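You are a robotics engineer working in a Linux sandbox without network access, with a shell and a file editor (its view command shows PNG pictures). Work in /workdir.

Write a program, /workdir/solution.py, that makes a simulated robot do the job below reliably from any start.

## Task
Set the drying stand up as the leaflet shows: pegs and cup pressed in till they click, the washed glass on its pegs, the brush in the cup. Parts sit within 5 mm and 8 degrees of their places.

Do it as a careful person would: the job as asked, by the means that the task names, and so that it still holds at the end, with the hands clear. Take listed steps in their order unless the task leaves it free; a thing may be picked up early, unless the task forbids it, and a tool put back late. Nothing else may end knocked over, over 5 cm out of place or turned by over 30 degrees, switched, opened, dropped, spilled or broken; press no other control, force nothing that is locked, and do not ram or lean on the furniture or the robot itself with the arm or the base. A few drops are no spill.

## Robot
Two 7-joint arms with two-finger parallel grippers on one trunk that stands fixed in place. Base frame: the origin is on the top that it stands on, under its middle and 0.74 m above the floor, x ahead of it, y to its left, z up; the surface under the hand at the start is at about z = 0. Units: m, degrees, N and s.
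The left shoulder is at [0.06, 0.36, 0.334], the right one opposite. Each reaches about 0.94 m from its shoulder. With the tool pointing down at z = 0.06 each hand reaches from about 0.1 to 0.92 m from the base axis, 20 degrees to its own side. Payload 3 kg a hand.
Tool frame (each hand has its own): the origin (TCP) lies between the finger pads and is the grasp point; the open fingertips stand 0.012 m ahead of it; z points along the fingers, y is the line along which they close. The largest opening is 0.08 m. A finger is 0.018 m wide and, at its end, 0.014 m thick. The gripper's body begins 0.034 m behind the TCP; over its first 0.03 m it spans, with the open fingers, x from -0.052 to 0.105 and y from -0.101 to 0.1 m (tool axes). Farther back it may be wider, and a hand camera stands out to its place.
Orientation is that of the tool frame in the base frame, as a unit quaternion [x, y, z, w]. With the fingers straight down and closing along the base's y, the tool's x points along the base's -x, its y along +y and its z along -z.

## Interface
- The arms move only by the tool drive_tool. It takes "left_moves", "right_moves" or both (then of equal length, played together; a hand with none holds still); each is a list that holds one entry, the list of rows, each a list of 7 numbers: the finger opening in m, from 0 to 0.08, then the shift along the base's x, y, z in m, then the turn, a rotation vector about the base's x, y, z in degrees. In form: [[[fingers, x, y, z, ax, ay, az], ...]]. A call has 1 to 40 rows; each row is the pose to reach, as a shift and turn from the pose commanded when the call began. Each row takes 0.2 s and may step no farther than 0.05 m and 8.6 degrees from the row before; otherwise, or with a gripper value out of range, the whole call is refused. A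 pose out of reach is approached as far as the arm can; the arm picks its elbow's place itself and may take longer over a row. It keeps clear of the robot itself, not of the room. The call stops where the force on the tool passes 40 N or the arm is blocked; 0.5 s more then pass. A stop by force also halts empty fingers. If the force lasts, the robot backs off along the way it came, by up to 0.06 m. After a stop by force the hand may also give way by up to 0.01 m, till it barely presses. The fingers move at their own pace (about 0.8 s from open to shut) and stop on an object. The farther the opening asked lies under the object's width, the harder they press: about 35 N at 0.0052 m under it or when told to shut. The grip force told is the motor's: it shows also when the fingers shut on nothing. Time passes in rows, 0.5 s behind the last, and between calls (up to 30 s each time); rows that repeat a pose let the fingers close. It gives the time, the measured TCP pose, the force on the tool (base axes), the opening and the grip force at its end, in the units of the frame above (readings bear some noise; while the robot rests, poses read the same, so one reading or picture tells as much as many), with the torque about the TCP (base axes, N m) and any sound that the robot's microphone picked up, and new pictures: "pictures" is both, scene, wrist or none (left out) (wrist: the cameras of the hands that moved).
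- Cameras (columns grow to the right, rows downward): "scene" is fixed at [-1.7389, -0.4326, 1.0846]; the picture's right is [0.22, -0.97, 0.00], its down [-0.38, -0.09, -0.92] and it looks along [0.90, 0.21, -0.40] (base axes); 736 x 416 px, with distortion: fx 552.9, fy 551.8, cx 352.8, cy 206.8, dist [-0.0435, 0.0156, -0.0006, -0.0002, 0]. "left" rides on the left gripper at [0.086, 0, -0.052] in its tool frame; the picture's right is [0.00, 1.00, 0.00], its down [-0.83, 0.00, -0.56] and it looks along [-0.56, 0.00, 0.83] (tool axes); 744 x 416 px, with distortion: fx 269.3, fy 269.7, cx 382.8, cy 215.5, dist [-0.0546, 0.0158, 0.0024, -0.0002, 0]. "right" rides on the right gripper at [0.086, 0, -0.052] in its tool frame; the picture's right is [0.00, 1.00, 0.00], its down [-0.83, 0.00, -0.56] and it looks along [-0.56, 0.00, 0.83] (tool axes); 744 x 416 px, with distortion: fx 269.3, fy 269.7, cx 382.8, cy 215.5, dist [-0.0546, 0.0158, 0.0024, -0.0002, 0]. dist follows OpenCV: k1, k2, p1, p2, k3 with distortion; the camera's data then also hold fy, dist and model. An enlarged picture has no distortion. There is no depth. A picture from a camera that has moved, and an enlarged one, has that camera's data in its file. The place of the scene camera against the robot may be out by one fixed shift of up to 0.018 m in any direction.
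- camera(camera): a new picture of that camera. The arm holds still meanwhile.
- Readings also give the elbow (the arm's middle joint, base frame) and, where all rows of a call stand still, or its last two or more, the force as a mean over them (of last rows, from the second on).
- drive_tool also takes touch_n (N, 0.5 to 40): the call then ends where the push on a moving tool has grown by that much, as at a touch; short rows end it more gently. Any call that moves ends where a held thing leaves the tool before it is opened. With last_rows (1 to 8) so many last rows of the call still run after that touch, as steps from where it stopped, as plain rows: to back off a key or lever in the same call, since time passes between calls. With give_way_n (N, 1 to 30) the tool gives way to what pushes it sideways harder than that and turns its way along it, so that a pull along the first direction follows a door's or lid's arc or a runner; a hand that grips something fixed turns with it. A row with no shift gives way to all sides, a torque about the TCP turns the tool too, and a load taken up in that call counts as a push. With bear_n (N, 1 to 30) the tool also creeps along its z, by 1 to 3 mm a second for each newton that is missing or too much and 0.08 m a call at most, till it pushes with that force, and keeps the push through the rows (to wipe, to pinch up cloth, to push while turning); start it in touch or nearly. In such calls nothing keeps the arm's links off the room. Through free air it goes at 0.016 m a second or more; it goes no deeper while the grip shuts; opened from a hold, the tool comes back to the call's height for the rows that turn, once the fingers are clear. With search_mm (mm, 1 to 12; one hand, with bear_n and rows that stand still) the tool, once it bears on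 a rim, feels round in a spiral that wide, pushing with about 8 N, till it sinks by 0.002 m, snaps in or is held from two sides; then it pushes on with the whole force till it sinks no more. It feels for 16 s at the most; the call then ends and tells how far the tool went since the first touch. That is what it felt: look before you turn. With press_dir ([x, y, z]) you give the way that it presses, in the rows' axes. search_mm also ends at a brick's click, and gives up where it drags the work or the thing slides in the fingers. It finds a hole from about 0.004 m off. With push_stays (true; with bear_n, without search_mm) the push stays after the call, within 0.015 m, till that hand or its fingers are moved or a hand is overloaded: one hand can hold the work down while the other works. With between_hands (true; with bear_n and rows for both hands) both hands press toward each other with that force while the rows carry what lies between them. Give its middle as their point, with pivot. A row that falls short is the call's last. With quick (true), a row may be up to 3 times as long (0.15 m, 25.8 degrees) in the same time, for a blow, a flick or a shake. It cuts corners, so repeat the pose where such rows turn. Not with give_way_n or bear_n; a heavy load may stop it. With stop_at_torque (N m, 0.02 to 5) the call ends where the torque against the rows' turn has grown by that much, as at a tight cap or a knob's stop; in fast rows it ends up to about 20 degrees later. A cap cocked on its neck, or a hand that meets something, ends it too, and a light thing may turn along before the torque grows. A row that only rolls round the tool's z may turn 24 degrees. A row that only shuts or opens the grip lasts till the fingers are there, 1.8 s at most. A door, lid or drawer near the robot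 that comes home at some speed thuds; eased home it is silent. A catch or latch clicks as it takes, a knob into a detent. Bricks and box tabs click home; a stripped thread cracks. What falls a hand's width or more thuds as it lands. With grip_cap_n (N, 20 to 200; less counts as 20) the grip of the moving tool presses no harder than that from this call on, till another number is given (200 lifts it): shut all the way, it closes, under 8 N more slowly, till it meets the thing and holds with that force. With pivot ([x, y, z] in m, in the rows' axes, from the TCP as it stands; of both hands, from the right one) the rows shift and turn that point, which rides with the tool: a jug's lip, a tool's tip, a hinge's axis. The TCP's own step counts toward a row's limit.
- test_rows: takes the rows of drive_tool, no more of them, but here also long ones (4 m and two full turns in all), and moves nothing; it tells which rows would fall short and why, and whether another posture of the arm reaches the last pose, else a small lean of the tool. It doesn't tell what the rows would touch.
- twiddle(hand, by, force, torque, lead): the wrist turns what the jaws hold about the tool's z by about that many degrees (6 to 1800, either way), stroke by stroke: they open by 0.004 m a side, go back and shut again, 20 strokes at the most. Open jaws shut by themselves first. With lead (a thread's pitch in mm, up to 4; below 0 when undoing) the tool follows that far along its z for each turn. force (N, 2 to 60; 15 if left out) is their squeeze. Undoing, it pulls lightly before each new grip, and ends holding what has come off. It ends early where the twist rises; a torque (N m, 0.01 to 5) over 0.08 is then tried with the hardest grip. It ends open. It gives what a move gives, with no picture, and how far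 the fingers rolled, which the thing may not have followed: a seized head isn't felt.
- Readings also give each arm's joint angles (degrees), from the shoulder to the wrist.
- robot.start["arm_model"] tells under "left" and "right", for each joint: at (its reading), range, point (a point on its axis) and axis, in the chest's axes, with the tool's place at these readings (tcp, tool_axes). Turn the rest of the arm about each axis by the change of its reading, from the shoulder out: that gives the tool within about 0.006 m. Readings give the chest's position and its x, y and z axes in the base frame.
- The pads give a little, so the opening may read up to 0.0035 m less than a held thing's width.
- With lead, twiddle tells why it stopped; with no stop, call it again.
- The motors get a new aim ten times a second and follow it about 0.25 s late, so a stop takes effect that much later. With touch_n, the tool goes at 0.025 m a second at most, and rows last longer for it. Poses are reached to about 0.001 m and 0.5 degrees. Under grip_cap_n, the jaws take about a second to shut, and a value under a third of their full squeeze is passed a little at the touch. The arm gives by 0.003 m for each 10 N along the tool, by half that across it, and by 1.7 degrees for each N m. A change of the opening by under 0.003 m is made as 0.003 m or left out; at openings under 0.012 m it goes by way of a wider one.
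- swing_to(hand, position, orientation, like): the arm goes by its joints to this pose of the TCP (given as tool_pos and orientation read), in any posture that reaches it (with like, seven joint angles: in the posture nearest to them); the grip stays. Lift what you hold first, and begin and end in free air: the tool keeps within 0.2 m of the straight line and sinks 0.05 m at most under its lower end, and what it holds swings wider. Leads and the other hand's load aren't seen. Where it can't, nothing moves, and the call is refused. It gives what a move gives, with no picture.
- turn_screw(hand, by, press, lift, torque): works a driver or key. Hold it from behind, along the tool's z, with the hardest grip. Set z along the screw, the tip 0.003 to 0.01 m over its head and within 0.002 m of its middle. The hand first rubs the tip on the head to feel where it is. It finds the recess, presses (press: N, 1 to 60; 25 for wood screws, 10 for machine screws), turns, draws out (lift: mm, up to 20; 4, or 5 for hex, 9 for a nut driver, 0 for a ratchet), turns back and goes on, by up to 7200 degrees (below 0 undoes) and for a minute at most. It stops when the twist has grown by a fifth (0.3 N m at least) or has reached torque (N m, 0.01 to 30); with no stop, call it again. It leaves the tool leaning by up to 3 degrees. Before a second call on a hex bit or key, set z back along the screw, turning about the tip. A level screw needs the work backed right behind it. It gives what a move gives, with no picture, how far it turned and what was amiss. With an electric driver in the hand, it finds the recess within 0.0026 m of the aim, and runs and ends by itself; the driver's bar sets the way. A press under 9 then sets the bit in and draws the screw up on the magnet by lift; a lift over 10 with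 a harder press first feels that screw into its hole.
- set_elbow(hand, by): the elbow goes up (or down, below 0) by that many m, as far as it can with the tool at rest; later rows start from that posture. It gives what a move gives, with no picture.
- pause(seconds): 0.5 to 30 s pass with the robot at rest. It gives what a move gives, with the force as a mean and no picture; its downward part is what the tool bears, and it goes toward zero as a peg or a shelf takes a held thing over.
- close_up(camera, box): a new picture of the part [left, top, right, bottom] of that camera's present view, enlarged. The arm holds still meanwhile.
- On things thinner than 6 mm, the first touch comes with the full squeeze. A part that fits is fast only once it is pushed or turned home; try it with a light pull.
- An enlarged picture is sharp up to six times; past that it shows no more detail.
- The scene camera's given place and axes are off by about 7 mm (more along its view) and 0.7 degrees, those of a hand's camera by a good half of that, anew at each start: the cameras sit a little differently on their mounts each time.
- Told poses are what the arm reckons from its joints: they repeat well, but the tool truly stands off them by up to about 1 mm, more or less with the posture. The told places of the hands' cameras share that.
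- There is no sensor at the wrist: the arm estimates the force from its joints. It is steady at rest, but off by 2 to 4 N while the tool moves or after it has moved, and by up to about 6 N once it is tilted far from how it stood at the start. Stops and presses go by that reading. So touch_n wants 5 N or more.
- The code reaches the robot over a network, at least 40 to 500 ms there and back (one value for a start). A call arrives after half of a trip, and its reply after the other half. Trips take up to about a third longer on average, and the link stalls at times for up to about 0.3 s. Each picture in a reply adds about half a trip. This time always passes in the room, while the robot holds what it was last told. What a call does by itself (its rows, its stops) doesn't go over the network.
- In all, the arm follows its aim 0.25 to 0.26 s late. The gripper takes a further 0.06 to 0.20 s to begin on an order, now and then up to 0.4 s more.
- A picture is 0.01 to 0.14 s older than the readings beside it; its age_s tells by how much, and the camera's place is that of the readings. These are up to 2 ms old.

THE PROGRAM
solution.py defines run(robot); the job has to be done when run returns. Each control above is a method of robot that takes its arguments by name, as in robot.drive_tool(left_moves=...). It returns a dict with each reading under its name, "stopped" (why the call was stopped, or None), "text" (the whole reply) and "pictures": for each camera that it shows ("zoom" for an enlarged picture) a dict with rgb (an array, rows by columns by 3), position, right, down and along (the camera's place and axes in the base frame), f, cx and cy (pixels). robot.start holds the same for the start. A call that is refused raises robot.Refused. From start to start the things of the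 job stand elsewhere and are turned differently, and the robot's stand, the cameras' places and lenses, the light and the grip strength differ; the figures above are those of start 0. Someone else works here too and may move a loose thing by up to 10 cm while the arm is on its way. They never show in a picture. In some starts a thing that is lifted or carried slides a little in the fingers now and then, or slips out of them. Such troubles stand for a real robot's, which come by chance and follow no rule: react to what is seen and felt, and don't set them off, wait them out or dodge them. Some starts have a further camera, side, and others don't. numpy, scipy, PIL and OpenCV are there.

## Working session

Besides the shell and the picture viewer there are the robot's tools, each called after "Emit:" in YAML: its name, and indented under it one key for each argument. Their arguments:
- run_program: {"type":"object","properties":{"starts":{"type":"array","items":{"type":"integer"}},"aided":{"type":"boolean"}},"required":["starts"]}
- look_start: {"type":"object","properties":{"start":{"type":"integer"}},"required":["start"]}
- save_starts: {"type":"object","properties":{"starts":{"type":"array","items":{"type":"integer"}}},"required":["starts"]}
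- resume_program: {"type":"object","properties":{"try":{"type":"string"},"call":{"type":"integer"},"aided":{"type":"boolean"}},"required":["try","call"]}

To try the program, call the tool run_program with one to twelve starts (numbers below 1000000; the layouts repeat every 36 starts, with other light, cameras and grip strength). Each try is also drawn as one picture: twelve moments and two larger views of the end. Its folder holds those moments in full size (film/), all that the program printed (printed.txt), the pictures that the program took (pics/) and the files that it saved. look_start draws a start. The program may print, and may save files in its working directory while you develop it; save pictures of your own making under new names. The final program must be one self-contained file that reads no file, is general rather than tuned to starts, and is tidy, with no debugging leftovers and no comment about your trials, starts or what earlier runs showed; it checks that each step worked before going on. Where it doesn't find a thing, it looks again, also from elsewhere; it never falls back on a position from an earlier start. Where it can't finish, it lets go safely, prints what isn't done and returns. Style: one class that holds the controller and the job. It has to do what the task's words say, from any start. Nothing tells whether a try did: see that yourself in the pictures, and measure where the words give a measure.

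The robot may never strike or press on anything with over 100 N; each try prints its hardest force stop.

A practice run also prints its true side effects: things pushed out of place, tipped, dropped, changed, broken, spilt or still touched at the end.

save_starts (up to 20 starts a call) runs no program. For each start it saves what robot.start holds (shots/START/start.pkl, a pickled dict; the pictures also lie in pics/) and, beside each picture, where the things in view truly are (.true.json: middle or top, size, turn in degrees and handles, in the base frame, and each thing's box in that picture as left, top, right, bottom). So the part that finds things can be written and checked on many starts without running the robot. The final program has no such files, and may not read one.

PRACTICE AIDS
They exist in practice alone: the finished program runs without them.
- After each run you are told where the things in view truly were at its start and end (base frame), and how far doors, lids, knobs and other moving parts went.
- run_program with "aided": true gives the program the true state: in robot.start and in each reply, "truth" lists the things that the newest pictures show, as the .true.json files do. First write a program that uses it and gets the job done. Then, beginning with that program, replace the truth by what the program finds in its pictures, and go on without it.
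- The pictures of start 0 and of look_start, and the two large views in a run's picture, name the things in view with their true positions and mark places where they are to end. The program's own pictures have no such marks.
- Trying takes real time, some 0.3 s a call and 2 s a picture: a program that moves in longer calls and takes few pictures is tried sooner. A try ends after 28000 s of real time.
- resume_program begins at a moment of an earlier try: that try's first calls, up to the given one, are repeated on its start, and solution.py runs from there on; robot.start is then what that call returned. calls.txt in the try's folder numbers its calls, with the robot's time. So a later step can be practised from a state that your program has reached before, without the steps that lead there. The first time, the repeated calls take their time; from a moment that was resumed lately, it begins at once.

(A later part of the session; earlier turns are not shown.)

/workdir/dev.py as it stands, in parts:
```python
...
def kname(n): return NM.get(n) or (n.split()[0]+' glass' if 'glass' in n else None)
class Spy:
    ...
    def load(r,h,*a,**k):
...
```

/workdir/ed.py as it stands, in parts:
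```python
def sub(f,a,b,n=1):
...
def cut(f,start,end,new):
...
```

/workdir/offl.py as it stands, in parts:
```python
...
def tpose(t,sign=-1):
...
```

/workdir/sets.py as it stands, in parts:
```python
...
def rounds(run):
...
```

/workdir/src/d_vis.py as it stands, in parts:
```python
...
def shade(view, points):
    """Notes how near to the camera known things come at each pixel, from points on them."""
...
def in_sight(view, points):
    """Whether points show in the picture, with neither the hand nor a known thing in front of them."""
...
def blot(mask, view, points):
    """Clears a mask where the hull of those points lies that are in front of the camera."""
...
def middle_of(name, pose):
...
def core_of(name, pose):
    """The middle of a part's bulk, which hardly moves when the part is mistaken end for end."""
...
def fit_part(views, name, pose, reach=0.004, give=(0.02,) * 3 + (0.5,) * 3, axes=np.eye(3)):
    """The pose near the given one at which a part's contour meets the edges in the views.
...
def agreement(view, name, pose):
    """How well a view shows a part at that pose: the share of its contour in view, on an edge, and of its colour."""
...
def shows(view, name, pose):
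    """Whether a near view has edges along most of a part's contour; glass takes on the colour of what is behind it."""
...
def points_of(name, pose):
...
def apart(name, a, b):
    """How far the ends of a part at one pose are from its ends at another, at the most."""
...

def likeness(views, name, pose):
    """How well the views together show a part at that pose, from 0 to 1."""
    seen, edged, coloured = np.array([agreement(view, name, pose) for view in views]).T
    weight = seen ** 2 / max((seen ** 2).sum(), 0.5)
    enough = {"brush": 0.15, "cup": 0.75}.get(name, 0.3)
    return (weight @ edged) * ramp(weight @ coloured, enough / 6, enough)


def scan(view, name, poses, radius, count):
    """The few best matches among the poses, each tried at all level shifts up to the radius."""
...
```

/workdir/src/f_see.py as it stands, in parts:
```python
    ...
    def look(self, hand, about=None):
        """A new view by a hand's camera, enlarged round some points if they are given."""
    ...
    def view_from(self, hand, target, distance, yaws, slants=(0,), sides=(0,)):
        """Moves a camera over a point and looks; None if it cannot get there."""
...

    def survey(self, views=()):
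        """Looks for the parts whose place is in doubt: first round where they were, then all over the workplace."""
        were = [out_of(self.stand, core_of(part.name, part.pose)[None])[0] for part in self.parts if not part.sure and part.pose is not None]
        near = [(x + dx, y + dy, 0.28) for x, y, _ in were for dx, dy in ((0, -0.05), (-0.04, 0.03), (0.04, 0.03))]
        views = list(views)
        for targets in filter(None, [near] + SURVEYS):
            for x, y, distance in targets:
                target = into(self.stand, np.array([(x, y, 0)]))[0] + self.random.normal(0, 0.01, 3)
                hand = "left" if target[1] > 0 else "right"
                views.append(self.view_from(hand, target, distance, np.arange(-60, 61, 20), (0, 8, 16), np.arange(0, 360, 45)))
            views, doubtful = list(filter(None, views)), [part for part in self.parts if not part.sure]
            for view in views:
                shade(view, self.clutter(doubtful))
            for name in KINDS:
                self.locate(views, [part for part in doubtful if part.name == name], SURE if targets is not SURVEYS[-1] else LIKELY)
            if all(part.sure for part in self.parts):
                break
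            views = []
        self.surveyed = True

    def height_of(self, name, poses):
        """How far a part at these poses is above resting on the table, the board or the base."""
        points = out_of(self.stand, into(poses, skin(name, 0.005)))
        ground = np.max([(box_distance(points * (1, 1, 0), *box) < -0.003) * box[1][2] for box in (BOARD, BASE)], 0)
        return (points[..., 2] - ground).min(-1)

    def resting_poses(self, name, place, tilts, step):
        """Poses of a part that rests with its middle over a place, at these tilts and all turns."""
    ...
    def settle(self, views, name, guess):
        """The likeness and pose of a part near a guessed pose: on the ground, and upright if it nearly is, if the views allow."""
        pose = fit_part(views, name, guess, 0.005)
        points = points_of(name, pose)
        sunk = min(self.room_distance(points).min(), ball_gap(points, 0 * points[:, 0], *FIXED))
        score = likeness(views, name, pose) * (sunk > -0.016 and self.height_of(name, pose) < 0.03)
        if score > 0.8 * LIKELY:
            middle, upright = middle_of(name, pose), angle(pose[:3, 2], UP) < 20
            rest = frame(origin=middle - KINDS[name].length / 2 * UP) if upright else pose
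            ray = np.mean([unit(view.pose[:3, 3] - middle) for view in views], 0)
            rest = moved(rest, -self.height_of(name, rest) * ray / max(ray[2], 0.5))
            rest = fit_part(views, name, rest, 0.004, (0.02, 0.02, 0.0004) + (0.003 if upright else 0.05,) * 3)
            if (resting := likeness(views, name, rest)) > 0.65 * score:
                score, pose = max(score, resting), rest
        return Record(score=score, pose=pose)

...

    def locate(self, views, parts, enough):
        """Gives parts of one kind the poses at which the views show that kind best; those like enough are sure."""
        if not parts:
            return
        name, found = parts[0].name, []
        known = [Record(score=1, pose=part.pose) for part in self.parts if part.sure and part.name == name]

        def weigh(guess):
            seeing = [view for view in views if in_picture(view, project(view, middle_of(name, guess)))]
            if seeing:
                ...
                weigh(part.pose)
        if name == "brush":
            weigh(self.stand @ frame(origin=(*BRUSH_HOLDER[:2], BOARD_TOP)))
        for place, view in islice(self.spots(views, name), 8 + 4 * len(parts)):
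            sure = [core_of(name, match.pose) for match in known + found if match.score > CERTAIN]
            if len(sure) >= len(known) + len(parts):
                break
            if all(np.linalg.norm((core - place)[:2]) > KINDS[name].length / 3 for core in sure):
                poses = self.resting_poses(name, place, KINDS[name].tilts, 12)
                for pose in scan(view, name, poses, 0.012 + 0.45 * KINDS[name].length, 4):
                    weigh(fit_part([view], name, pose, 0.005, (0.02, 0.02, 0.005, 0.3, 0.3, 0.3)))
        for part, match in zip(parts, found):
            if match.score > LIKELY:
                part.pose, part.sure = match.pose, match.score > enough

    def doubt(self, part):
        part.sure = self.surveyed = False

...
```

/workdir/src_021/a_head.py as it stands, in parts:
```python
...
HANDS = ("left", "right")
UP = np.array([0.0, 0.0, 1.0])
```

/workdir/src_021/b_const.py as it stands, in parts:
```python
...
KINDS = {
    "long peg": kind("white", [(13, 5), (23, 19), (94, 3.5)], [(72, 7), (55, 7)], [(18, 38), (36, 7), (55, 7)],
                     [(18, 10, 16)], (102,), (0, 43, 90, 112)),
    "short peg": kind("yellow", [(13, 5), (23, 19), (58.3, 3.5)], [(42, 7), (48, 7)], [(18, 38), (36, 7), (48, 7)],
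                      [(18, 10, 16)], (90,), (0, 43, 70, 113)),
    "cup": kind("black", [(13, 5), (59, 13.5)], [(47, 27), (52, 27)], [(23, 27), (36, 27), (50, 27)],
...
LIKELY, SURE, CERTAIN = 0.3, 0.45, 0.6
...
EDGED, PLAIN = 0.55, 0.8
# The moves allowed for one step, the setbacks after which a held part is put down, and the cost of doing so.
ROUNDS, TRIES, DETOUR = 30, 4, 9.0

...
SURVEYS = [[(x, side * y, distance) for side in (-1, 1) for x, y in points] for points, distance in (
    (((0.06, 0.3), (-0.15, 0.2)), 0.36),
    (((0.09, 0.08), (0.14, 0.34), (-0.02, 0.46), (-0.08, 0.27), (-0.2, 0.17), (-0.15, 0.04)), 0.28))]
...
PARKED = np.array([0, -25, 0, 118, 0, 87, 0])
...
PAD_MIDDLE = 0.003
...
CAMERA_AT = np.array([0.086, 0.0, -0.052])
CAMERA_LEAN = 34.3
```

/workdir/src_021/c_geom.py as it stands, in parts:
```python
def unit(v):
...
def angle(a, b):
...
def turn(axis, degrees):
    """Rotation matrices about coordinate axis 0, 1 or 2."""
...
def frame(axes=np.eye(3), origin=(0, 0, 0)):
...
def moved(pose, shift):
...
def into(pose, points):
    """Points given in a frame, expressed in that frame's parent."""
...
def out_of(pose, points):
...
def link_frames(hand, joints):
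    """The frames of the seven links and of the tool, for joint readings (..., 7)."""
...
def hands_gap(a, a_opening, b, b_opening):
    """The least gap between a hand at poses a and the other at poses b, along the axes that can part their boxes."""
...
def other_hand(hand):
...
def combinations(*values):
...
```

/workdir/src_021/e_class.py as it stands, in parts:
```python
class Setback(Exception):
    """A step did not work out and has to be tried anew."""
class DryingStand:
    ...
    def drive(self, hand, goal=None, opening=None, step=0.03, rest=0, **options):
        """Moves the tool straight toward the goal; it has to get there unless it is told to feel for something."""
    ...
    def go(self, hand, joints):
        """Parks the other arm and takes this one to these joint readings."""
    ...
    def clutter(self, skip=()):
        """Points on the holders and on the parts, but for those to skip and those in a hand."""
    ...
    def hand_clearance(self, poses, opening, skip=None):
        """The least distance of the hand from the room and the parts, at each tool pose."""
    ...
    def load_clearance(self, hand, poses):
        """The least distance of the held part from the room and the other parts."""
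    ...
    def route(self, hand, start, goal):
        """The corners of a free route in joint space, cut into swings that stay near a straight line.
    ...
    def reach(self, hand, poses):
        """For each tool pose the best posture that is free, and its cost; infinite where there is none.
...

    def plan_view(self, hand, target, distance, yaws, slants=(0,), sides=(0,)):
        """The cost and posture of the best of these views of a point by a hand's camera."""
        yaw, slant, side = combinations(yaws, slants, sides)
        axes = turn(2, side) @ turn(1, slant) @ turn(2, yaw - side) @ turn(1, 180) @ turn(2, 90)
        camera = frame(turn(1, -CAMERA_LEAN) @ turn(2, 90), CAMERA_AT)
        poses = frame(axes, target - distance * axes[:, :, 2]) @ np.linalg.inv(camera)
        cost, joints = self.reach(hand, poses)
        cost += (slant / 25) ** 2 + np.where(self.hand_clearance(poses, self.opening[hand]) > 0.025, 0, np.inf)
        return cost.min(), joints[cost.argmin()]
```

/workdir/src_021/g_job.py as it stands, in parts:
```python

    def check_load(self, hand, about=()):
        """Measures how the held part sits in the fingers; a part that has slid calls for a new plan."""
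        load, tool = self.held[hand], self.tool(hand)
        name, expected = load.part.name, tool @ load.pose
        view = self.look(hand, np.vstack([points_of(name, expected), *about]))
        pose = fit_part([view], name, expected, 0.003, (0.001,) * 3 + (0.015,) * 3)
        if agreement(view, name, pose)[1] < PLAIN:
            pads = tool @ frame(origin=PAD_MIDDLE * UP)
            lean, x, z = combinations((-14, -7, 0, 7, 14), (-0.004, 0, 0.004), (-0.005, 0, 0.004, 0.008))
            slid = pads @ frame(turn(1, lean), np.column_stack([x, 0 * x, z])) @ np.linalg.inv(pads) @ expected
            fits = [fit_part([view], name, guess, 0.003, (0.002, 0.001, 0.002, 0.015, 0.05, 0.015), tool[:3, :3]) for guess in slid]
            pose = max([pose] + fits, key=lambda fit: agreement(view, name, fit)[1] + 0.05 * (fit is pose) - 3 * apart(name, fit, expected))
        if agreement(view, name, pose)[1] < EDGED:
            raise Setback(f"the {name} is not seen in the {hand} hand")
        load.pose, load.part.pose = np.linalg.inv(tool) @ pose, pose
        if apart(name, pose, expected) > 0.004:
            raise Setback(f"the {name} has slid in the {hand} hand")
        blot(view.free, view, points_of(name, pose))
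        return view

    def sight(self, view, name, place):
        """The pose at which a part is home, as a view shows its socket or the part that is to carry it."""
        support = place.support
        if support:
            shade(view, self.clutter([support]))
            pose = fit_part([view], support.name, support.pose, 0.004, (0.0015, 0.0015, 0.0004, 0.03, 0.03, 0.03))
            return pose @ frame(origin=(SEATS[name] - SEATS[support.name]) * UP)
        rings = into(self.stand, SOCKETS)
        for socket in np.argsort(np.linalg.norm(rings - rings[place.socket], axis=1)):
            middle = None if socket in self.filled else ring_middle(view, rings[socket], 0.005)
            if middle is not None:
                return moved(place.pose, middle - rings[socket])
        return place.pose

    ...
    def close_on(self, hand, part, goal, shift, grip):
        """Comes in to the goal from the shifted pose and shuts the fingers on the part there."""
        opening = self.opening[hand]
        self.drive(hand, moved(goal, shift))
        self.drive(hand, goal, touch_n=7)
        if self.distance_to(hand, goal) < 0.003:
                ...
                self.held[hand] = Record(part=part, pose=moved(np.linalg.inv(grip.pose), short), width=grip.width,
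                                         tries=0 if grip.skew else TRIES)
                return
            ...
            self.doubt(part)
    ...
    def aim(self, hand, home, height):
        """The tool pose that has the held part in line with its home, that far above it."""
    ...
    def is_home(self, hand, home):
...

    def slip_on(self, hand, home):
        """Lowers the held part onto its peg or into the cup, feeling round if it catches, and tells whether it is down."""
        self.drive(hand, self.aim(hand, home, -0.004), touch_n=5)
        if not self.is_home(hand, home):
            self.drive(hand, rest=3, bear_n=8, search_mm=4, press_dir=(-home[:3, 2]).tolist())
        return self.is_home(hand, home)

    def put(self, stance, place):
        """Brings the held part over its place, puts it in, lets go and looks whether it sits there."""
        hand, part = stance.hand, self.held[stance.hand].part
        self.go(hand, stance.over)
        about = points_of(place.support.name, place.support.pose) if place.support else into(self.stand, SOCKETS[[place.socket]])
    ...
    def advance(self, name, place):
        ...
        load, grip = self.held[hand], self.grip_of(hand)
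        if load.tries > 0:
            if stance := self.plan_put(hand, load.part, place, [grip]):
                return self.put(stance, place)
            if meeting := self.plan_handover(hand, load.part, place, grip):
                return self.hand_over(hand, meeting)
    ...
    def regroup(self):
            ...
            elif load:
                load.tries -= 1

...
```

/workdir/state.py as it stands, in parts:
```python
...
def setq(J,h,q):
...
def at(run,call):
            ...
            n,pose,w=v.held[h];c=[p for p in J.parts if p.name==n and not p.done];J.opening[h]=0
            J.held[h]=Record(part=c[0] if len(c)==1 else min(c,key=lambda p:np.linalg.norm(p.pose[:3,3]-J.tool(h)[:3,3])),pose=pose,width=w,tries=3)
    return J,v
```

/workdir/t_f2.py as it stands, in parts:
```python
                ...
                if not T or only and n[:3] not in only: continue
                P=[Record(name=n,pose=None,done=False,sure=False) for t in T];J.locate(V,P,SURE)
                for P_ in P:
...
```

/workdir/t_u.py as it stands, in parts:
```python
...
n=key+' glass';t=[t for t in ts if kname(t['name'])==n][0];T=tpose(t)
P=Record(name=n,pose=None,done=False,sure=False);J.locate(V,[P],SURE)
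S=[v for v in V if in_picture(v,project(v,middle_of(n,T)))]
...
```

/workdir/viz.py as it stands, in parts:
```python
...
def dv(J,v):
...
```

View /workdir/tmp/v.png

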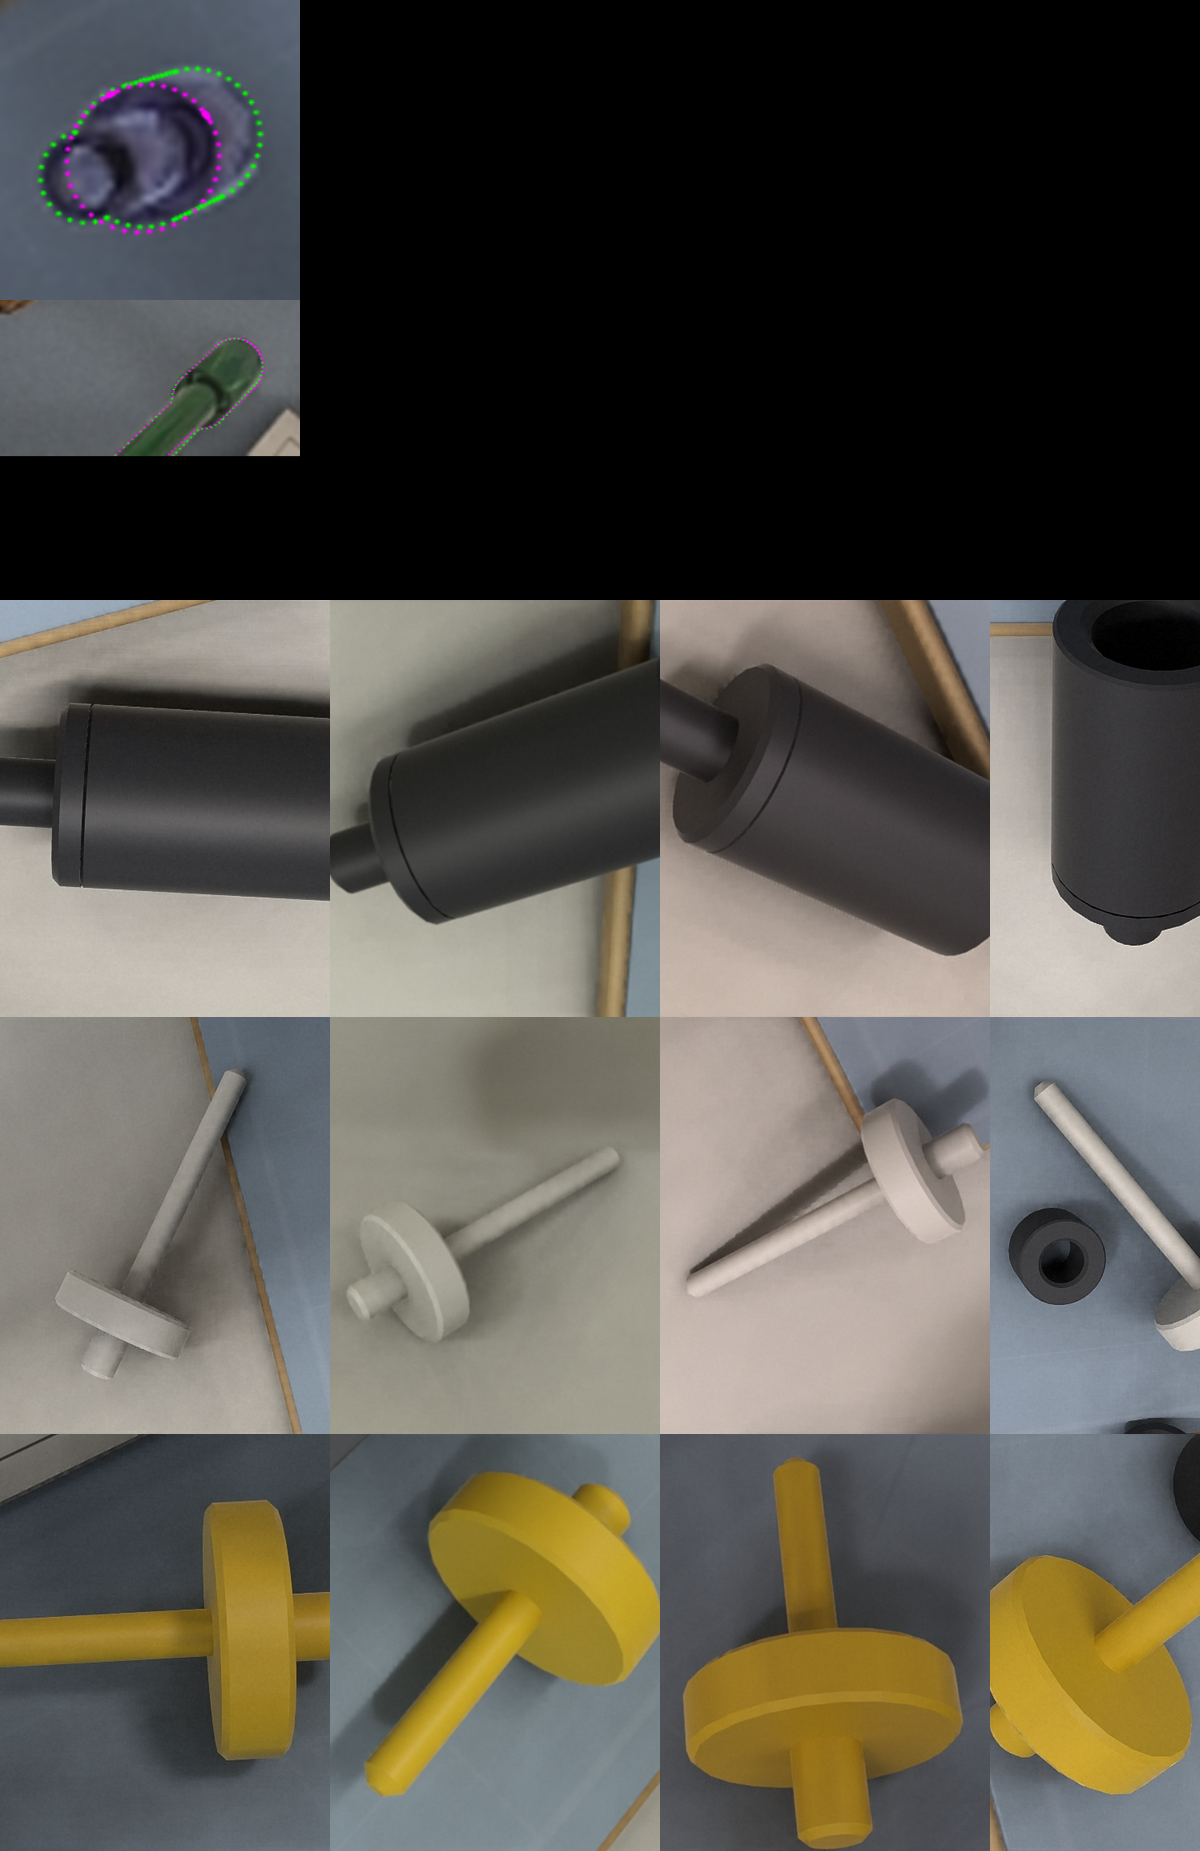

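```bash
cd /workdir && cat > t_cov.py <<'E'
from sets import *
for run in sys.argv[1:]:
    J,rs=rounds(run);g,ts=rs[0];V=[dv(J,v) for v in g];out=[]
    for t in ts:
        n=kname(t['name']);T=tpose(t)
        s=np.array([in_sight(v,points_of(n,T)).mean() for v in V]);c=(s**2).sum()
        if c<2.5: out.append(f"{n[:3]}{c:.1f}{(out_of(J.stand,np.array([t['centre']]))[0,:2]*100).round().astype(int)}")
    print(run[2:].replace('_start',':'),len(g),len(ts),*out,flush=True)
E
export OPENBLAS_NUM_THREADS=1; python t_cov.py $(ls runs | grep -E '^02[01]')
```

```text
0:0 11 12
0:14 11 12 gre1.5[ 21 -27]
0:20 23 12
0:24 11 12
0:27 11 12
0:30 11 12 pin2.2[ 18 -37]
1:10 11 12 blu1.1[ 18 -34]
1:11 11 12 ora2.2[ 13 -21] gre0.7[ 17 -30]
1:12 11 12 ora2.0[ 20 -34] gre0.9[ 18 -24]
1:13 11 12 pur1.1[ 20 -32]
1:5 11 12
1:6 11 12
1:7 23 12 blu2.3[ 21 -25]
1:8 11 12 ora2.2[ 19 -31] gre1.0[ 20 -26]
```

```bash
cd /workdir && cat > t_p.py <<'E'
from offl import *
for h in HANDS:
    T=link_frames(h,PARKED)[7];C=T@frame(turn(1, -CAMERA_LEAN) @ turn(2, 90), CAMERA_AT);print(h,T[:3].round(3),C[:3].round(3),sep='\n')
E
python t_p.py; cat ksim.py; cat t_j.py | head -40; cat mk_loads.py
```

```text
left
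[[-1.    -0.    -0.     0.477]
 [-0.     1.    -0.     0.36 ]
 [ 0.    -0.    -1.     0.511]]
[[-0.     0.826  0.564  0.391]
 [ 1.     0.     0.     0.36 ]
 [-0.     0.564 -0.826  0.563]]
right
[[-1.    -0.    -0.     0.477]
 [-0.     1.    -0.    -0.36 ]
 [ 0.    -0.    -1.     0.511]]
[[-0.     0.826  0.564  0.391]
 [ 1.     0.     0.    -0.36 ]
 [-0.     0.564 -0.826  0.563]]
"kinematic run of the job loop with true poses"
import offl,os,traceback
from offl import *
from state import setq
class Refused(Exception): pass
class Fake:
    Refused=Refused
    def __init__(s): s.n=0;s.width=None
    def reply(s): s.n+=1;s.J.now=dict(s.J.now,stopped=None,text='heard: snap');return s.J.now
    def pause(s,**k): return s.reply()
    def swing_to(s,hand,like,**k): s.swings+=1;setq(s.J,hand,np.array(like));return s.reply()
    def drive_tool(s,**k):
        J=s.J;h='left' if 'left_moves' in k else 'right';r=np.array(k[h+'_moves'][0][-1]);T=J.tool(h)
        goal=frame(Rotation.from_rotvec(r[4:],degrees=True).as_matrix()@T[:3,:3],T[:3,3]+r[1:4])
        if 'bear_n' in k: goal=moved(goal,-0.016*UP)
        if k.get('touch_n')==5 and J.held[h]:
            hh=J.height_of(J.held[h].part.name,goal@J.held[h].pose)
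            if hh<0: goal=moved(goal,-hh*UP)
        p=straight_path(h,J.joints(h),goal)
        if p is not None and joint_room(p).min()>0: setq(J,h,p[-1])
        elif os.environ.get('V'): print('short',[f.name for f in traceback.extract_stack()[-5:-1]],J.joints(h),r,None if p is None else p[-1])
        J.now[h+'_gripper_width']=r[0] if r[0]>0 else s.width[h]
        return s.reply()
offl.fit_part=lambda views,name,pose,*a: pose
offl.shows=lambda *a: True
offl.agreement=lambda *a: np.ones(3)
offl.shade=offl.blot=lambda *a: None
offl.ring_middle=lambda *a: None
def sim(s,sign=-1,seed=None,only=None):
    J=fake(s,sign);R=J.robot=Fake();R.J=J;R.width={};R.swings=0;J.now=dict(J.now);log=[]
    for p in J.parts: p.sure=True
    if seed is not None: shuffle(J,np.random.default_rng(seed))
    J.surveyed=True
    for h in HANDS: setq(J,h,PARKED);J.opening[h]=0.014
    J.look=lambda *a: Record(free=None);J.review=lambda v,p:p.pose
    def survey():
        for p in J.parts:
            if not p.sure: p.sure=True;p.pose=moved(p.pose,-J.height_of(p.name,p.pose)*UP)
        J.surveyed=True
    J.survey=survey
    co=J.close_on
    def close_on(h,part,goal,shift,grip):
        R.width[h]=grip.width;co(h,part,goal,shift,grip)
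    J.close_on=close_on
    for name in ('take','hand_over','set_down','advance'):
        def g(*a,f=getattr(J,name),name=name):
            if name=='take':
                st=a[0];log.append(f"{st.hand[0]}{'P' if abs(st.grip.pose[2,1])>0.9 else ''}{'' if hasattr(st,'final') else 'LIFT'}{st.cost:.0f}")
            elif name!='advance': log.append(name[0].upper())
            try: return f(*a)
            except Setback as e:
                if name=='advance' and os.environ.get('V'): print([f.name for f in traceback.extract_tb(e.__traceback__)],{h:J.joints(h) for h in HANDS});pickle.dump(dict(now=J.now,parts=J.parts,held=J.held,opening=J.opening,tried=J.tried,stand=J.stand),open('tmp/st.pkl','wb'))
                if name=='advance': log.append(f'<{str(e)[4:]}>')
                raise
        setattr(J,name,g)
    out=[];t0=time.time()
    for n,k in STEPS:
        P=[p for p in J.parts if p.name==n and not p.done]
        if not P or only and n[:3] not in only:
            p=P[0] if P else Record(name=n,sure=True);p.pose=J.place(n,k).pose;p.done=True;J.filled[k]=p
            if not P: J.parts.append(p)
            continue
        log.clear();t=time.time();sw=R.swings
        try: J.step(n,k)
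        except Setback as e: out.append(f'{n[:3]} FAILED {[x.pose[:3,3].round(3).tolist() for x in P]} '+' '.join(log[:8]));break
        if any('<' in x or 'LIFT' in x or x=='S' for x in log) or time.time()-t>15 or int(''.join(c for c in log[0] if c.isdigit()))>8: out.append(f"{n[:3]} {' '.join(log)} ({time.time()-t:.0f}s {R.swings-sw}sw);")
    print(s,sign,seed,f'{time.time()-t0:.0f}s {R.swings}sw',*out,flush=True);return J
def shuffle(J,rng):
    if os.environ.get('JIT'):
        for p in J.parts:
            m=middle_of(p.name,p.pose);up=angle(p.pose[:3,2],UP)<5
            q=frame(origin=m+rng.normal(0,0.001,3))@frame(turn(2,rng.normal(0,1.5))@turn(0,rng.normal(0,0 if up else 1.5)))@frame(origin=-m)@p.pose
            p.pose=moved(q,(rng.normal(0,0.0005)-J.height_of(p.name,q))*UP)
        return
    for p in J.parts:
        if p.name=='brush': continue
        for _ in range(50):
            a,r=rng.uniform(0,2*np.pi),rng.uniform(0.03,0.1);q=moved(p.pose,(r*np.cos(a),r*np.sin(a),0))
            m=middle_of(p.name,q);q=frame(origin=m)@frame(turn(2,rng.uniform(0,360)))@frame(origin=-m)@q
            q=moved(q,-J.height_of(p.name,q)*UP);pts=into(q,skin(p.name));l=out_of(J.stand,pts)
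            if cKDTree(J.clutter([p])).query(pts)[0].min()>0.008 and box_distance(l*(1,1,0),*BASE).min()>0.008 and l[:,0].max()<LEAFLET_FOOT-0.01 and ball_gap(pts,np.zeros(len(pts)),FIXED_BALLS[:,:3],FIXED_BALLS[:,3])>0.02 and pts[:,0].min()>0.09: p.pose=q;break
if __name__=='__main__':
    for a in sys.argv[1:]:
        a,_,only=a.partition(':');s,_,seed=a.partition('/');sim(abs(int(s)),1 if a[0]=='-' else -1,int(seed) if seed else None,only or None)
from t_i import *
np.set_printoptions(precision=1)
def cands(view,name,expected,tool):
    pads = tool @ frame(origin=PAD_MIDDLE * UP)
    lean, x, z = combinations((-12, -6, 0, 6, 12), (-0.004, 0, 0.004), (-0.005, 0, 0.004, 0.008))
    slid = pads @ frame(turn(1, lean), np.column_stack([x, 0 * x, z])) @ np.linalg.inv(pads) @ expected
    poses=[fit_part([view], name, expected, 0.003, (0.001,) * 3 + (0.015,) * 3)]+[fit_part([view], name, g, 0.003, (0.002,0.001,0.002,0.015,0.05,0.015), tool[:3, :3]) for g in slid]
    return [(p,agreement(view,name,p)) for p in poses]
if __name__=='__main__':
  rng=np.random.default_rng(int(sys.argv[1]));out=[];t0=time.time()
  for r in L[int(sys.argv[1])::2]:
    if r.t is None or np.linalg.norm(middle_of(r.name,r.exp)-r.t['centre'])>0.0025 or not r.first: continue
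    v=prep(r);n=r.name;T=r.tool;true=fit_part([v], n, r.exp, 0.003, (0.001,) * 3 + (0.015,) * 3)
    pads=T@frame(origin=PAD_MIDDLE*UP)
    for kind_ in ('none',rng.choice(['rot','shift','both'])):
        a=rng.choice([-1,1])*rng.uniform(2,12)*(kind_ in('rot','both'));d=rng.uniform(0.002,0.008)*(kind_ in('shift','both'))
        g=unit(UP-T[:3,1]*T[2,1])
        exp=r.exp if kind_=='none' else moved(pads@frame(turn(1,a))@np.linalg.inv(pads)@r.exp,d*g)
        out.append(Record(run=r.run,call=v.call,name=n,kind=kind_,a=a,d=d,true=true,exp=exp,tool=T,c=cands(v,n,exp,T)))
  pickle.dump(out,open(f'tmp/c{sys.argv[1]}.pkl','wb'));print(len(out),time.time()-t0)
from viz import *
out=[]
for f in sorted(glob.glob('runs/01[789]*/data.pkl')+glob.glob('runs/0[2-9]*/data.pkl')):
    run=f.split('/')[1];J,VS=load(run)
    for i,v in enumerate(VS):
        if v.caller!='check_load' or not v.held[v.hand]: continue
        n,pose,w=v.held[v.hand];tool=v.bodies[v.hand][1];exp=tool@pose
        ts=[t for t in v.truth or [] if kname(t['name'])==n]
        t=min(ts,key=lambda t:np.linalg.norm(middle_of(n,exp)-t['centre'])) if ts else None
        out.append(Record(run=run,v=v,name=n,exp=exp,tool=tool,t=t,mount=J.mount,white=J.white,stand=J.stand,first=not(VS[i-1].caller=='check_load' and VS[i-1].hand==v.hand)))
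pickle.dump((out,J.robot.start),open('tmp/loads.pkl','wb'));print(len(out))
```

```bash
cd /workdir && grep -h -B3 -A1 "\[8, 4\]" runs/02*/log.txt | cut -c1-200; grep -c "=====.*\(glass\|brush\)" runs/02*/log.txt | tr '\n' ' '; echo; cat > st2.py <<'E'
import re,glob,sys,numpy as np,collections
R=collections.defaultdict(list)
for f in sorted(sum([glob.glob(f'runs/{p}*/log.txt') for p in sys.argv[1:]],[])):
    name=None;prev=''
    for l in open(f):
        if m:=re.search(r'===== (.*) \d cpu',l): name=m[1]
        if m:=re.search(r'\[(\d+)\] +check_load (\w+) e([\d.]+) err \[(.*)\] tilt ([\d.]+)/(\d+)',l):
            e=np.linalg.norm([float(x) for x in m[4].split()]);R[name].append((float(m[3]),e,abs(float(m[5])-float(m[6])),f.split('/')[1][1:].replace('_start',':')+'@'+m[1]))
for k,v in sorted(R.items()):
    a=np.array([x[:3] for x in v]);print(k,len(v),'e',np.percentile(a[:,0],[0,10,50]).round(2),'err',np.percentile(a[:,1],[50,90,100]).round(1),'tilt',np.percentile(a[:,2],[50,90,100]).round(1),[f'{x[3]} e{x[0]} {x[1]:.1f}mm {x[2]:.0f}d' for x in v if x[1]>2.2 or x[2]>2.5])
E
python st2.py 020 021
```

```text
[310]   sight [-0.   0.1 -0. ] axis [-0.2  0. ]
[312]   check_load left e0.82 err [ 4.9  0.1 -3.3] tilt 0.4/9 foot [ 0.3  0.9 43.2] axis [ -0.   -0.2 -57.3]
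   [314] drive left [5] [269.8  26.5  95.6] F [-0.3, 1.8, -0.7] w 0.0133 17.5 
   [315] drive left [8, 4] [266.7  29.5  87.4] F [0.3, 0.4, 0.4] w 0.0129 17.3 the left tool went since the first touch: [-0.0028, 0.0027, -0.005] | it sank and bears again, or is held from two sides
[318]   sits True e0.91 apart 1.1 err [ 0.3  0.2 -1. ] tilt 0.5/2
--
[322]   sight [ 0.6  0.  -0.1] axis [-0.1 -0.1]
[324]   check_load left e0.93 err [ 1.2 -0.1 -0.6] tilt 0.1/3 foot [ 2.7  0.5 38.8] axis [ -6.   -0.1 -57. ]
   [326] drive left [5] [320.4   1.6  87.7] F [-1.5, -0.1, 3.5] w 0.0139 18.2 
   [327] drive left [8, 4] [319.    2.4  81.1] F [-1.0, 0.8, 2.6] w 0.0139 18.0 the left tool went since the first touch: [-0.0011, 0.0007, -0.0065] | it sank and bears again, or is held from two side
[330]   sits True e0.93 apart 0.6 err [-0.6 -0.2  0. ] tilt 0.4/0
--
[308]   sight [ 0.3  0.2 -0.2] axis [-0.2 -0.1]
[310]   check_load right e0.96 err [ 4.5  0.1 -1.8] tilt 0.2/9 foot [-1.1 -0.1 42.1] axis [  1.    0.1 -57.3]
   [312] drive right [5] [320.6 -98.6  93.7] F [1.5, -1.1, -0.1] w 0.0136 17.8 
   [313] drive right [8, 4] [ 320.7 -101.9   85.9] F [0.1, 5.3, 6.8] w 0.0136 18.4 the right tool went since the first touch: [-0.0002, -0.0039, -0.0053]
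[316]   sits True e0.81 apart 2.2 err [-0.8 -0.  -2.2] tilt 0.8/3
runs/020_start0/log.txt:6 runs/020_start14/log.txt:6 runs/020_start20/log.txt:6 runs/020_start24/log.txt:6 runs/020_start27/log.txt:6 runs/020_start30/log.txt:6 runs/021_start10/log.txt:6 runs/021_start11/log.txt:6 runs/021_start12/log.txt:6 runs/021_start13/log.txt:6 runs/021_start5/log.txt:6 runs/021_start6/log.txt:6 runs/021_start7/log.txt:6 runs/021_start8/log.txt:6 
blue glass 30 e [0.75 0.85 0.88] err [0.9 1.2 1.7] tilt [0.4 0.8 1.1] []
brush 28 e [0.85 0.87 0.91] err [0.9 1.4 1.7] tilt [0.3 0.4 0.6] []
cup 39 e [0.8  0.86 0.93] err [0.8 1.4 2.1] tilt [0.4 1.  1.8] []
green glass 28 e [0.75 0.77 0.83] err [0.7 1.3 1.6] tilt [0.3 0.6 0.8] []
long peg 84 e [0.64 0.78 0.9 ] err [0.9 1.4 1.7] tilt [0.2 0.9 2.2] []
orange glass 30 e [0.8  0.82 0.91] err [0.8 2.1 5.9] tilt [ 0.3  6.6 10. ] ['20:24@297 e0.91 5.8mm 10d', '20:24@310 e0.82 5.8mm 9d', '20:24@312 e0.82 5.9mm 9d', '20:27@261 e0.83 0.8mm 6d', '20:27@263 e0.82 0.8mm 6d']
pink glass 30 e [0.82 0.85 0.9 ] err [0.7 1.3 1.7] tilt [0.3 0.8 0.9] []
purple glass 32 e [0.83 0.85 0.91] err [0.7 3.6 4.8] tilt [0.3 6.4 8.8] ['20:27@297 e0.84 3.7mm 7d', '20:27@306 e0.83 4.0mm 7d', '20:27@322 e0.94 2.5mm 3d', '20:27@324 e0.93 1.3mm 3d', '21:13@308 e0.94 4.3mm 8d', '21:13@310 e0.96 4.8mm 9d']
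short peg 115 e [0.81 0.9  0.95] err [1.  1.4 2.4] tilt [0.2 0.9 8.2] ['21:5@180 e0.98 2.4mm 0d', '21:8@198 e0.94 1.4mm 8d']
```

```bash
cd /workdir && ls -la tmp/*.pkl; cat > t_l.py <<'E'
from offl import *
R=sum([pickle.load(open(f'tmp/c{i}.pkl','rb')) for i in (0,1)],[])
import collections
for n in KINDS:
    a=np.array([(r.kind!='none',r.c[0][1][1],apart(n,r.c[0][0],r.true)*1000,apart(n,r.c[0][0],r.exp)*1000,np.linalg.norm((r.c[0][0]-r.true)[:3,3])*1000) for r in R if r.name==n])
    N,S=a[a[:,0]==0],a[a[:,0]==1]
    print(n,len(N),'none e',np.percentile(N[:,1],[0,5,20]).round(2),'moved',np.percentile(N[:,3],[50,90,100]).round(1),'| slid',*[f'e{lo}: n{len(x)} max{x[:,2].max(initial=0):.1f}' for lo,hi in((.55,.7),(.7,.75),(.75,.8),(.8,1)) for x in [S[(S[:,1]>lo)&(S[:,1]<=hi)&(S[:,3]<2.5)]]])
E
python t_l.py
```

```text
-rw-r--r-- 1 agent agent   2777204 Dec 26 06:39 tmp/c0.pkl
-rw-r--r-- 1 agent agent   2450550 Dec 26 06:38 tmp/c1.pkl
-rw-r--r-- 1 agent agent      4075 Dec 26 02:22 tmp/cal.pkl
-rw-r--r-- 1 agent agent     70465 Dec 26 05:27 tmp/col.pkl
-rw-r--r-- 1 agent agent     16423 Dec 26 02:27 tmp/gt.pkl
-rw-r--r-- 1 agent agent 167224726 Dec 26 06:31 tmp/loads.pkl
-rw-r--r-- 1 agent agent     53652 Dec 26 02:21 tmp/obs.pkl
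-rw-r--r-- 1 agent agent   3364664 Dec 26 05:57 tmp/st.pkl
long peg 48 none e [0.61 0.73 0.81] moved [0.6 1.1 2.1] | slid e0.55: n4 max11.9 e0.7: n2 max12.0 e0.75: n0 max0.0 e0.8: n2 max2.2
short peg 58 none e [0.61 0.66 0.89] moved [0.7 1.  1.3] | slid e0.55: n5 max7.7 e0.7: n4 max6.6 e0.75: n2 max3.8 e0.8: n3 max1.8
cup 22 none e [0.54 0.81 0.91] moved [0.6 1.  1.1] | slid e0.55: n7 max7.5 e0.7: n0 max0.0 e0.75: n1 max5.0 e0.8: n2 max1.8
brush 11 none e [0.81 0.81 0.83] moved [0.5 1.3 2. ] | slid e0.55: n5 max7.6 e0.7: n0 max0.0 e0.75: n1 max6.7 e0.8: n0 max0.0
green glass 10 none e [0.73 0.74 0.78] moved [0.7 1.1 1.2] | slid e0.55: n6 max5.2 e0.7: n1 max2.3 e0.75: n0 max0.0 e0.8: n1 max2.7
blue glass 10 none e [0.76 0.79 0.83] moved [0.6 1.  1. ] | slid e0.55: n2 max11.0 e0.7: n0 max0.0 e0.75: n0 max0.0 e0.8: n0 max0.0
orange glass 9 none e [0.82 0.82 0.84] moved [0.4 0.8 0.9] | slid e0.55: n1 max3.0 e0.7: n0 max0.0 e0.75: n1 max3.8 e0.8: n0 max0.0
purple glass 14 none e [0.79 0.82 0.84] moved [0.4 0.7 0.7] | slid e0.55: n4 max6.4 e0.7: n0 max0.0 e0.75: n0 max0.0 e0.8: n0 max0.0
pink glass 10 none e [0.71 0.76 0.85] moved [0.6 0.8 0.8] | slid e0.55: n4 max8.1 e0.7: n1 max4.7 e0.75: n1 max4.2 e0.8: n0 max0.0
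```

```bash
cd /workdir && cat ed.py && cat > e1.py <<'E'
from ed import *
# survey
sub('src/b_const.py','''    (((0.06, 0.3), (-0.15, 0.2)), 0.36),''','''    (((0.15, 0.28), (0.02, 0.33), (-0.15, 0.2)), 0.36),''')
cut('src/f_see.py','    def survey(self','    def height_of(','''    def survey(self, views=()):
        """Looks for the parts whose place is in doubt, by turns round where they seem to be and all over the workplace."""
        views, rounds = list(views), (None, SURVEYS[0], None, SURVEYS[1], None)
        for count, targets in enumerate(rounds, 1):
            doubtful = [part for part in self.parts if not part.sure]
            seem = [out_of(self.stand, core_of(part.name, part.pose)[None])[0] for part in doubtful if part.pose is not None]
            targets = targets or [(x + dx, y + dy, 0.28) for x, y, _ in seem for dx, dy in ((0, -0.05), (-0.04, 0.03), (0.04, 0.03))]
            if not (doubtful and targets):
                continue
            for x, y, distance in targets:
                target = into(self.stand, np.array([(x, y, 0)]))[0] + self.random.normal(0, 0.01, 3)
                hand = "left" if target[1] > 0 else "right"
                views.append(self.view_from(hand, target, distance, np.arange(-60, 61, 20), (0, 8, 16), np.arange(0, 360, 45)))
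            views = list(filter(None, views))
            for view in views:
                shade(view, self.clutter(doubtful))
            for name in KINDS:
                self.locate(views, [part for part in doubtful if part.name == name], count == len(rounds))
            views = []
        self.surveyed = True

''')
cut('src/f_see.py','            middle, upright = middle_of(name, pose)','        return Record(score=score','''            middle, tilt = middle_of(name, pose), angle(pose[:3, 2], UP)
            ray = np.mean([unit(view.pose[:3, 3] - middle) for view in views], 0)
            upright = frame(origin=middle - KINDS[name].length / 2 * UP), 0.003, 0.65 if tilt < 18 else 0.85
            for rest, give, share in [(pose, 0.05, 0.65)] * int(tilt > 18) + [upright] * int(tilt < 40):
                rest = moved(rest, -self.height_of(name, rest) * ray / max(ray[2], 0.5))
                rest = fit_part(views, name, rest, 0.004, (0.02, 0.02, 0.0004, give, give, give))
                if (resting := likeness(views, name, rest)) > share * score:
                    score, pose = max(score, resting), rest
''')
sub('src/f_see.py','''    def locate(self, views, parts, enough):
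        """Gives parts of one kind the poses at which the views show that kind best; those like enough are sure."""''','''    def locate(self, views, parts, lenient):
        """Gives parts of one kind the poses at which the views show that kind best; those seen well and twice are sure."""''')
cut('src/f_see.py','                poses = self.resting_poses(name, place, KINDS[name].tilts, 12)','    def doubt(','''                for tilts, count in (((0,), 1), (KINDS[name].tilts, 4)):
                    poses = self.resting_poses(name, place, tilts, 12)
                    for pose in scan(view, name, poses, 0.012 + 0.45 * KINDS[name].length, count):
                        weigh(fit_part([view], name, pose, 0.005, (0.02, 0.02, 0.005, 0.3, 0.3, 0.3)))
        for part, match in zip(parts, found):
            if match.score > LIKELY:
                sightings = sum(in_sight(view, points_of(name, match.pose)).mean() ** 2 for view in views)
                part.pose, part.sure = match.pose, lenient or (match.score > SURE and sightings > 1.5)

''')
# showing
sub('src/d_vis.py','''def likeness(views''','''def slid_fits(view, name, expected, tool):
    """The poses at which a view may show a held part, if it has slid and turned between the pads."""
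    pads = tool @ frame(origin=PAD_MIDDLE * UP)
    lean, x, z = combinations(range(-21, 22, 7), (-0.004, 0, 0.004), (-0.005, 0, 0.004, 0.008))
    slid = pads @ frame(turn(1, lean), np.column_stack([x, 0 * x, z])) @ np.linalg.inv(pads) @ expected
    return [fit_part([view], name, guess, 0.003, (0.002, 0.001, 0.002, 0.015, 0.05, 0.015), tool[:3, :3]) for guess in slid]


def likeness(views''')
cut('src/g_job.py','    def check_load(','    def sight(','''    def check_load(self, hand, about=()):
        """Checks with the hand's own camera how the held part sits in the fingers; if it has slid, that is a setback."""
        load, tool = self.held[hand], self.tool(hand)
        name, expected = load.part.name, tool @ load.pose
        view = self.look(hand, np.vstack([points_of(name, expected), *about]))
        pose = fit_part([view], name, expected, 0.003, (0.001,) * 3 + (0.015,) * 3)
        if agreement(view, name, pose)[1] < PLAIN:
            pose = max([pose] + slid_fits(view, name, expected, tool),
                       key=lambda fit: agreement(view, name, fit)[1] + 0.05 * (fit is pose) - 3 * apart(name, fit, expected))
        if not shows(view, name, pose):
            raise Setback(f"the {name} is not seen in the {hand} hand")
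        load.pose, load.part.pose = np.linalg.inv(tool) @ pose, pose
        if apart(name, pose, expected) > 0.003:
            raise Setback(f"the {name} has slid in the {hand} hand")
        blot(view.free, view, points_of(name, pose))
        return view

    def measure_load(self, hand):
        """Shows the held part from the side to the other hand's camera, since its own hardly sees how the part leans."""
        self.go(hand, self.plan_showing(hand))
        load, tool = self.held[hand], self.tool(hand)
        name, expected = load.part.name, tool @ load.pose
        view = self.look(other_hand(hand), points_of(name, expected))
        pose = max(slid_fits(view, name, expected, tool), key=lambda fit: agreement(view, name, fit)[1] - 3 * apart(name, fit, expected))
        if not shows(view, name, pose):
            raise Setback(f"the {name} is not seen in the {hand} hand")
        view = self.look(hand, points_of(name, pose))
        pose = fit_part([view], name, pose, 0.003, (0.0015,) * 3 + (0.015, 0.002, 0.015), tool[:3, :3])
        load.pose, load.part.pose = np.linalg.inv(tool) @ pose, pose
        load.sure, load.confirmed = True, apart(name, pose, expected) < 0.002

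''')
sub('src/g_job.py','''                                         tries=0 if grip.skew else TRIES)''','''                                         sure=True, confirmed=False, tries=0 if grip.skew else TRIES)''')
cut('src/g_job.py','    def slip_on(','    def put(','''    def slip_on(self, hand, home):
        """Lowers the held part onto its peg or into the cup, and tells whether it is down.

        A part that leans would lever its support out, so it feels round only once its pose in the hand is confirmed.
        """
        self.drive(hand, self.aim(hand, home, -0.004), touch_n=5)
        if not self.is_home(hand, home) and self.held[hand].confirmed:
            self.drive(hand, rest=3, bear_n=8, search_mm=3, press_dir=(-home[:3, 2]).tolist())
        return self.is_home(hand, home)

''')
sub('src/g_job.py','''        if load.tries > 0:
''','''        if load.tries > 0:
            if not load.sure:
                return self.measure_load(hand)
''')
sub('src/g_job.py','''                load.tries -= 1''','''                load.sure, load.tries = False, load.tries - 1''')
sub('src/e_class.py','''    def plan_view(''','''    def plan_showing(self, hand):
        """The posture in which a hand has its part side on before the camera of the other arm, which is parked."""
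        other, load = other_hand(hand), self.held[hand]
        parked = link_frames(other, PARKED)[7]
        across, down, distance, roll, face = combinations((-25, 0, 25), (0, 15), (0.2, 0.26), range(0, 360, 20), (-110, -95, 95, 110))
        sight = parked @ self.lens[other].on_tool @ frame(turn(1, across) @ turn(0, -down))
        poses = sight @ frame(turn(2, roll) @ turn(0, face), distance[:, None] * UP) @ frame(origin=-middle_of(load.part.name, load.pose))
        poses = poses[hands_gap(parked, self.opening[other], poses, load.width) > 0.05]
        poses = poses[np.minimum(self.hand_clearance(poses, load.width), self.load_clearance(hand, poses)) > 0.035]
        cost, joints = self.reach(hand, poses)
        if not np.isfinite(cost).any():
            raise Setback(f"the {hand} hand cannot show the {load.part.name}")
        return joints[cost.argmin()]

    def plan_view(''')
sub('src/b_const.py','ROUNDS, TRIES, DETOUR = 30, 4, 9.0','ROUNDS, TRIES, DETOUR = 40, 5, 9.0')
E
python e1.py && sed -i 's/J.locate(V,P,SURE)/J.locate(V,P,False)/' t_f2.py && sed -i 's/J.locate(V,\[P\],SURE)/J.locate(V,[P],False)/' t_u.py && sed -i 's/tries=3)/tries=3,sure=True,confirmed=False)/' state.py && cat > t_sh.py <<'E'
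from state import *
np.set_printoptions(precision=2)
for run in sys.argv[1:]:
    J,VS=load(run)
    for v in [v for v in VS if v.caller=='check_load'][::5]:
        J,v=at(run,v.call);h=v.hand;t=time.time();q=J.plan_showing(h);T=link_frames(h,q)[7];t=time.time()-t
        setq(J,other_hand(h),PARKED);r=J.route(h,J.joints(h),q)
        print(v.held[h][0],h,q.round(),T[:3,3],T[:3,2],J.reach(h,T[None])[0],len(r),f'{t:.1f}s')
E
export OPENBLAS_NUM_THREADS=1; python t_sh.py 021_start13 021_start6
```

```text
def sub(f,a,b,n=1):
    f=f if '/' in f or f.endswith('.py') else f'/workdir/src/{f}.py'
    s=open(f).read();assert s.count(a)>=1,(f,a);open(f,'w').write(s.replace(a,b) if n==0 else s.replace(a,b,n))
def cut(f,start,end,new):
    "replace from the text start up to (not including) the text end"
    f=f'/workdir/src/{f}.py';s=open(f).read();i=s.index(start);j=len(s) if end is None else s.index(end,i+1);open(f,'w').write(s[:i]+new+s[j:])Traceback (most recent call last):
  File "/workdir/e1.py", line 4, in <module>
    cut('src/f_see.py','    def survey(self','    def height_of(','''    def survey(self, views=()):
    ~~~^^^^^^^^^^^^^^^^^^^^^^^^^^^^^^^^^^^^^^^^^^^^^^^^^^^^^^^^^^^^^^^^^^^^^^^^^^^^^^^^^^^^^^^^^^^^^
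            """Looks for the parts whose place is in doubt, by turns round where they seem to be and all over the workplace."""
            ^^^^^^^^^^^^^^^^^^^^^^^^^^^^^^^^^^^^^^^^^^^^^^^^^^^^^^^^^^^^^^^^^^^^^^^^^^^^^^^^^^^^^^^^^^^^^^^^^^^^^^^^^^^^^^^^^^^
    ...<18 lines>...
    
    
    ''')
    ^^^^
  File "/workdir/ed.py", line 6, in cut
    f=f'/workdir/src/{f}.py';s=open(f).read();i=s.index(start);j=len(s) if end is None else s.index(end,i+1);open(f,'w').write(s[:i]+new+s[j:])
                               ~~~~^^^
FileNotFoundError: [Errno 2] No such file or directory: '/workdir/src/src/f_see.py.py'
python3.13: can't open file '/workdir/t_sh.py': [Errno 2] No such file or directory
```

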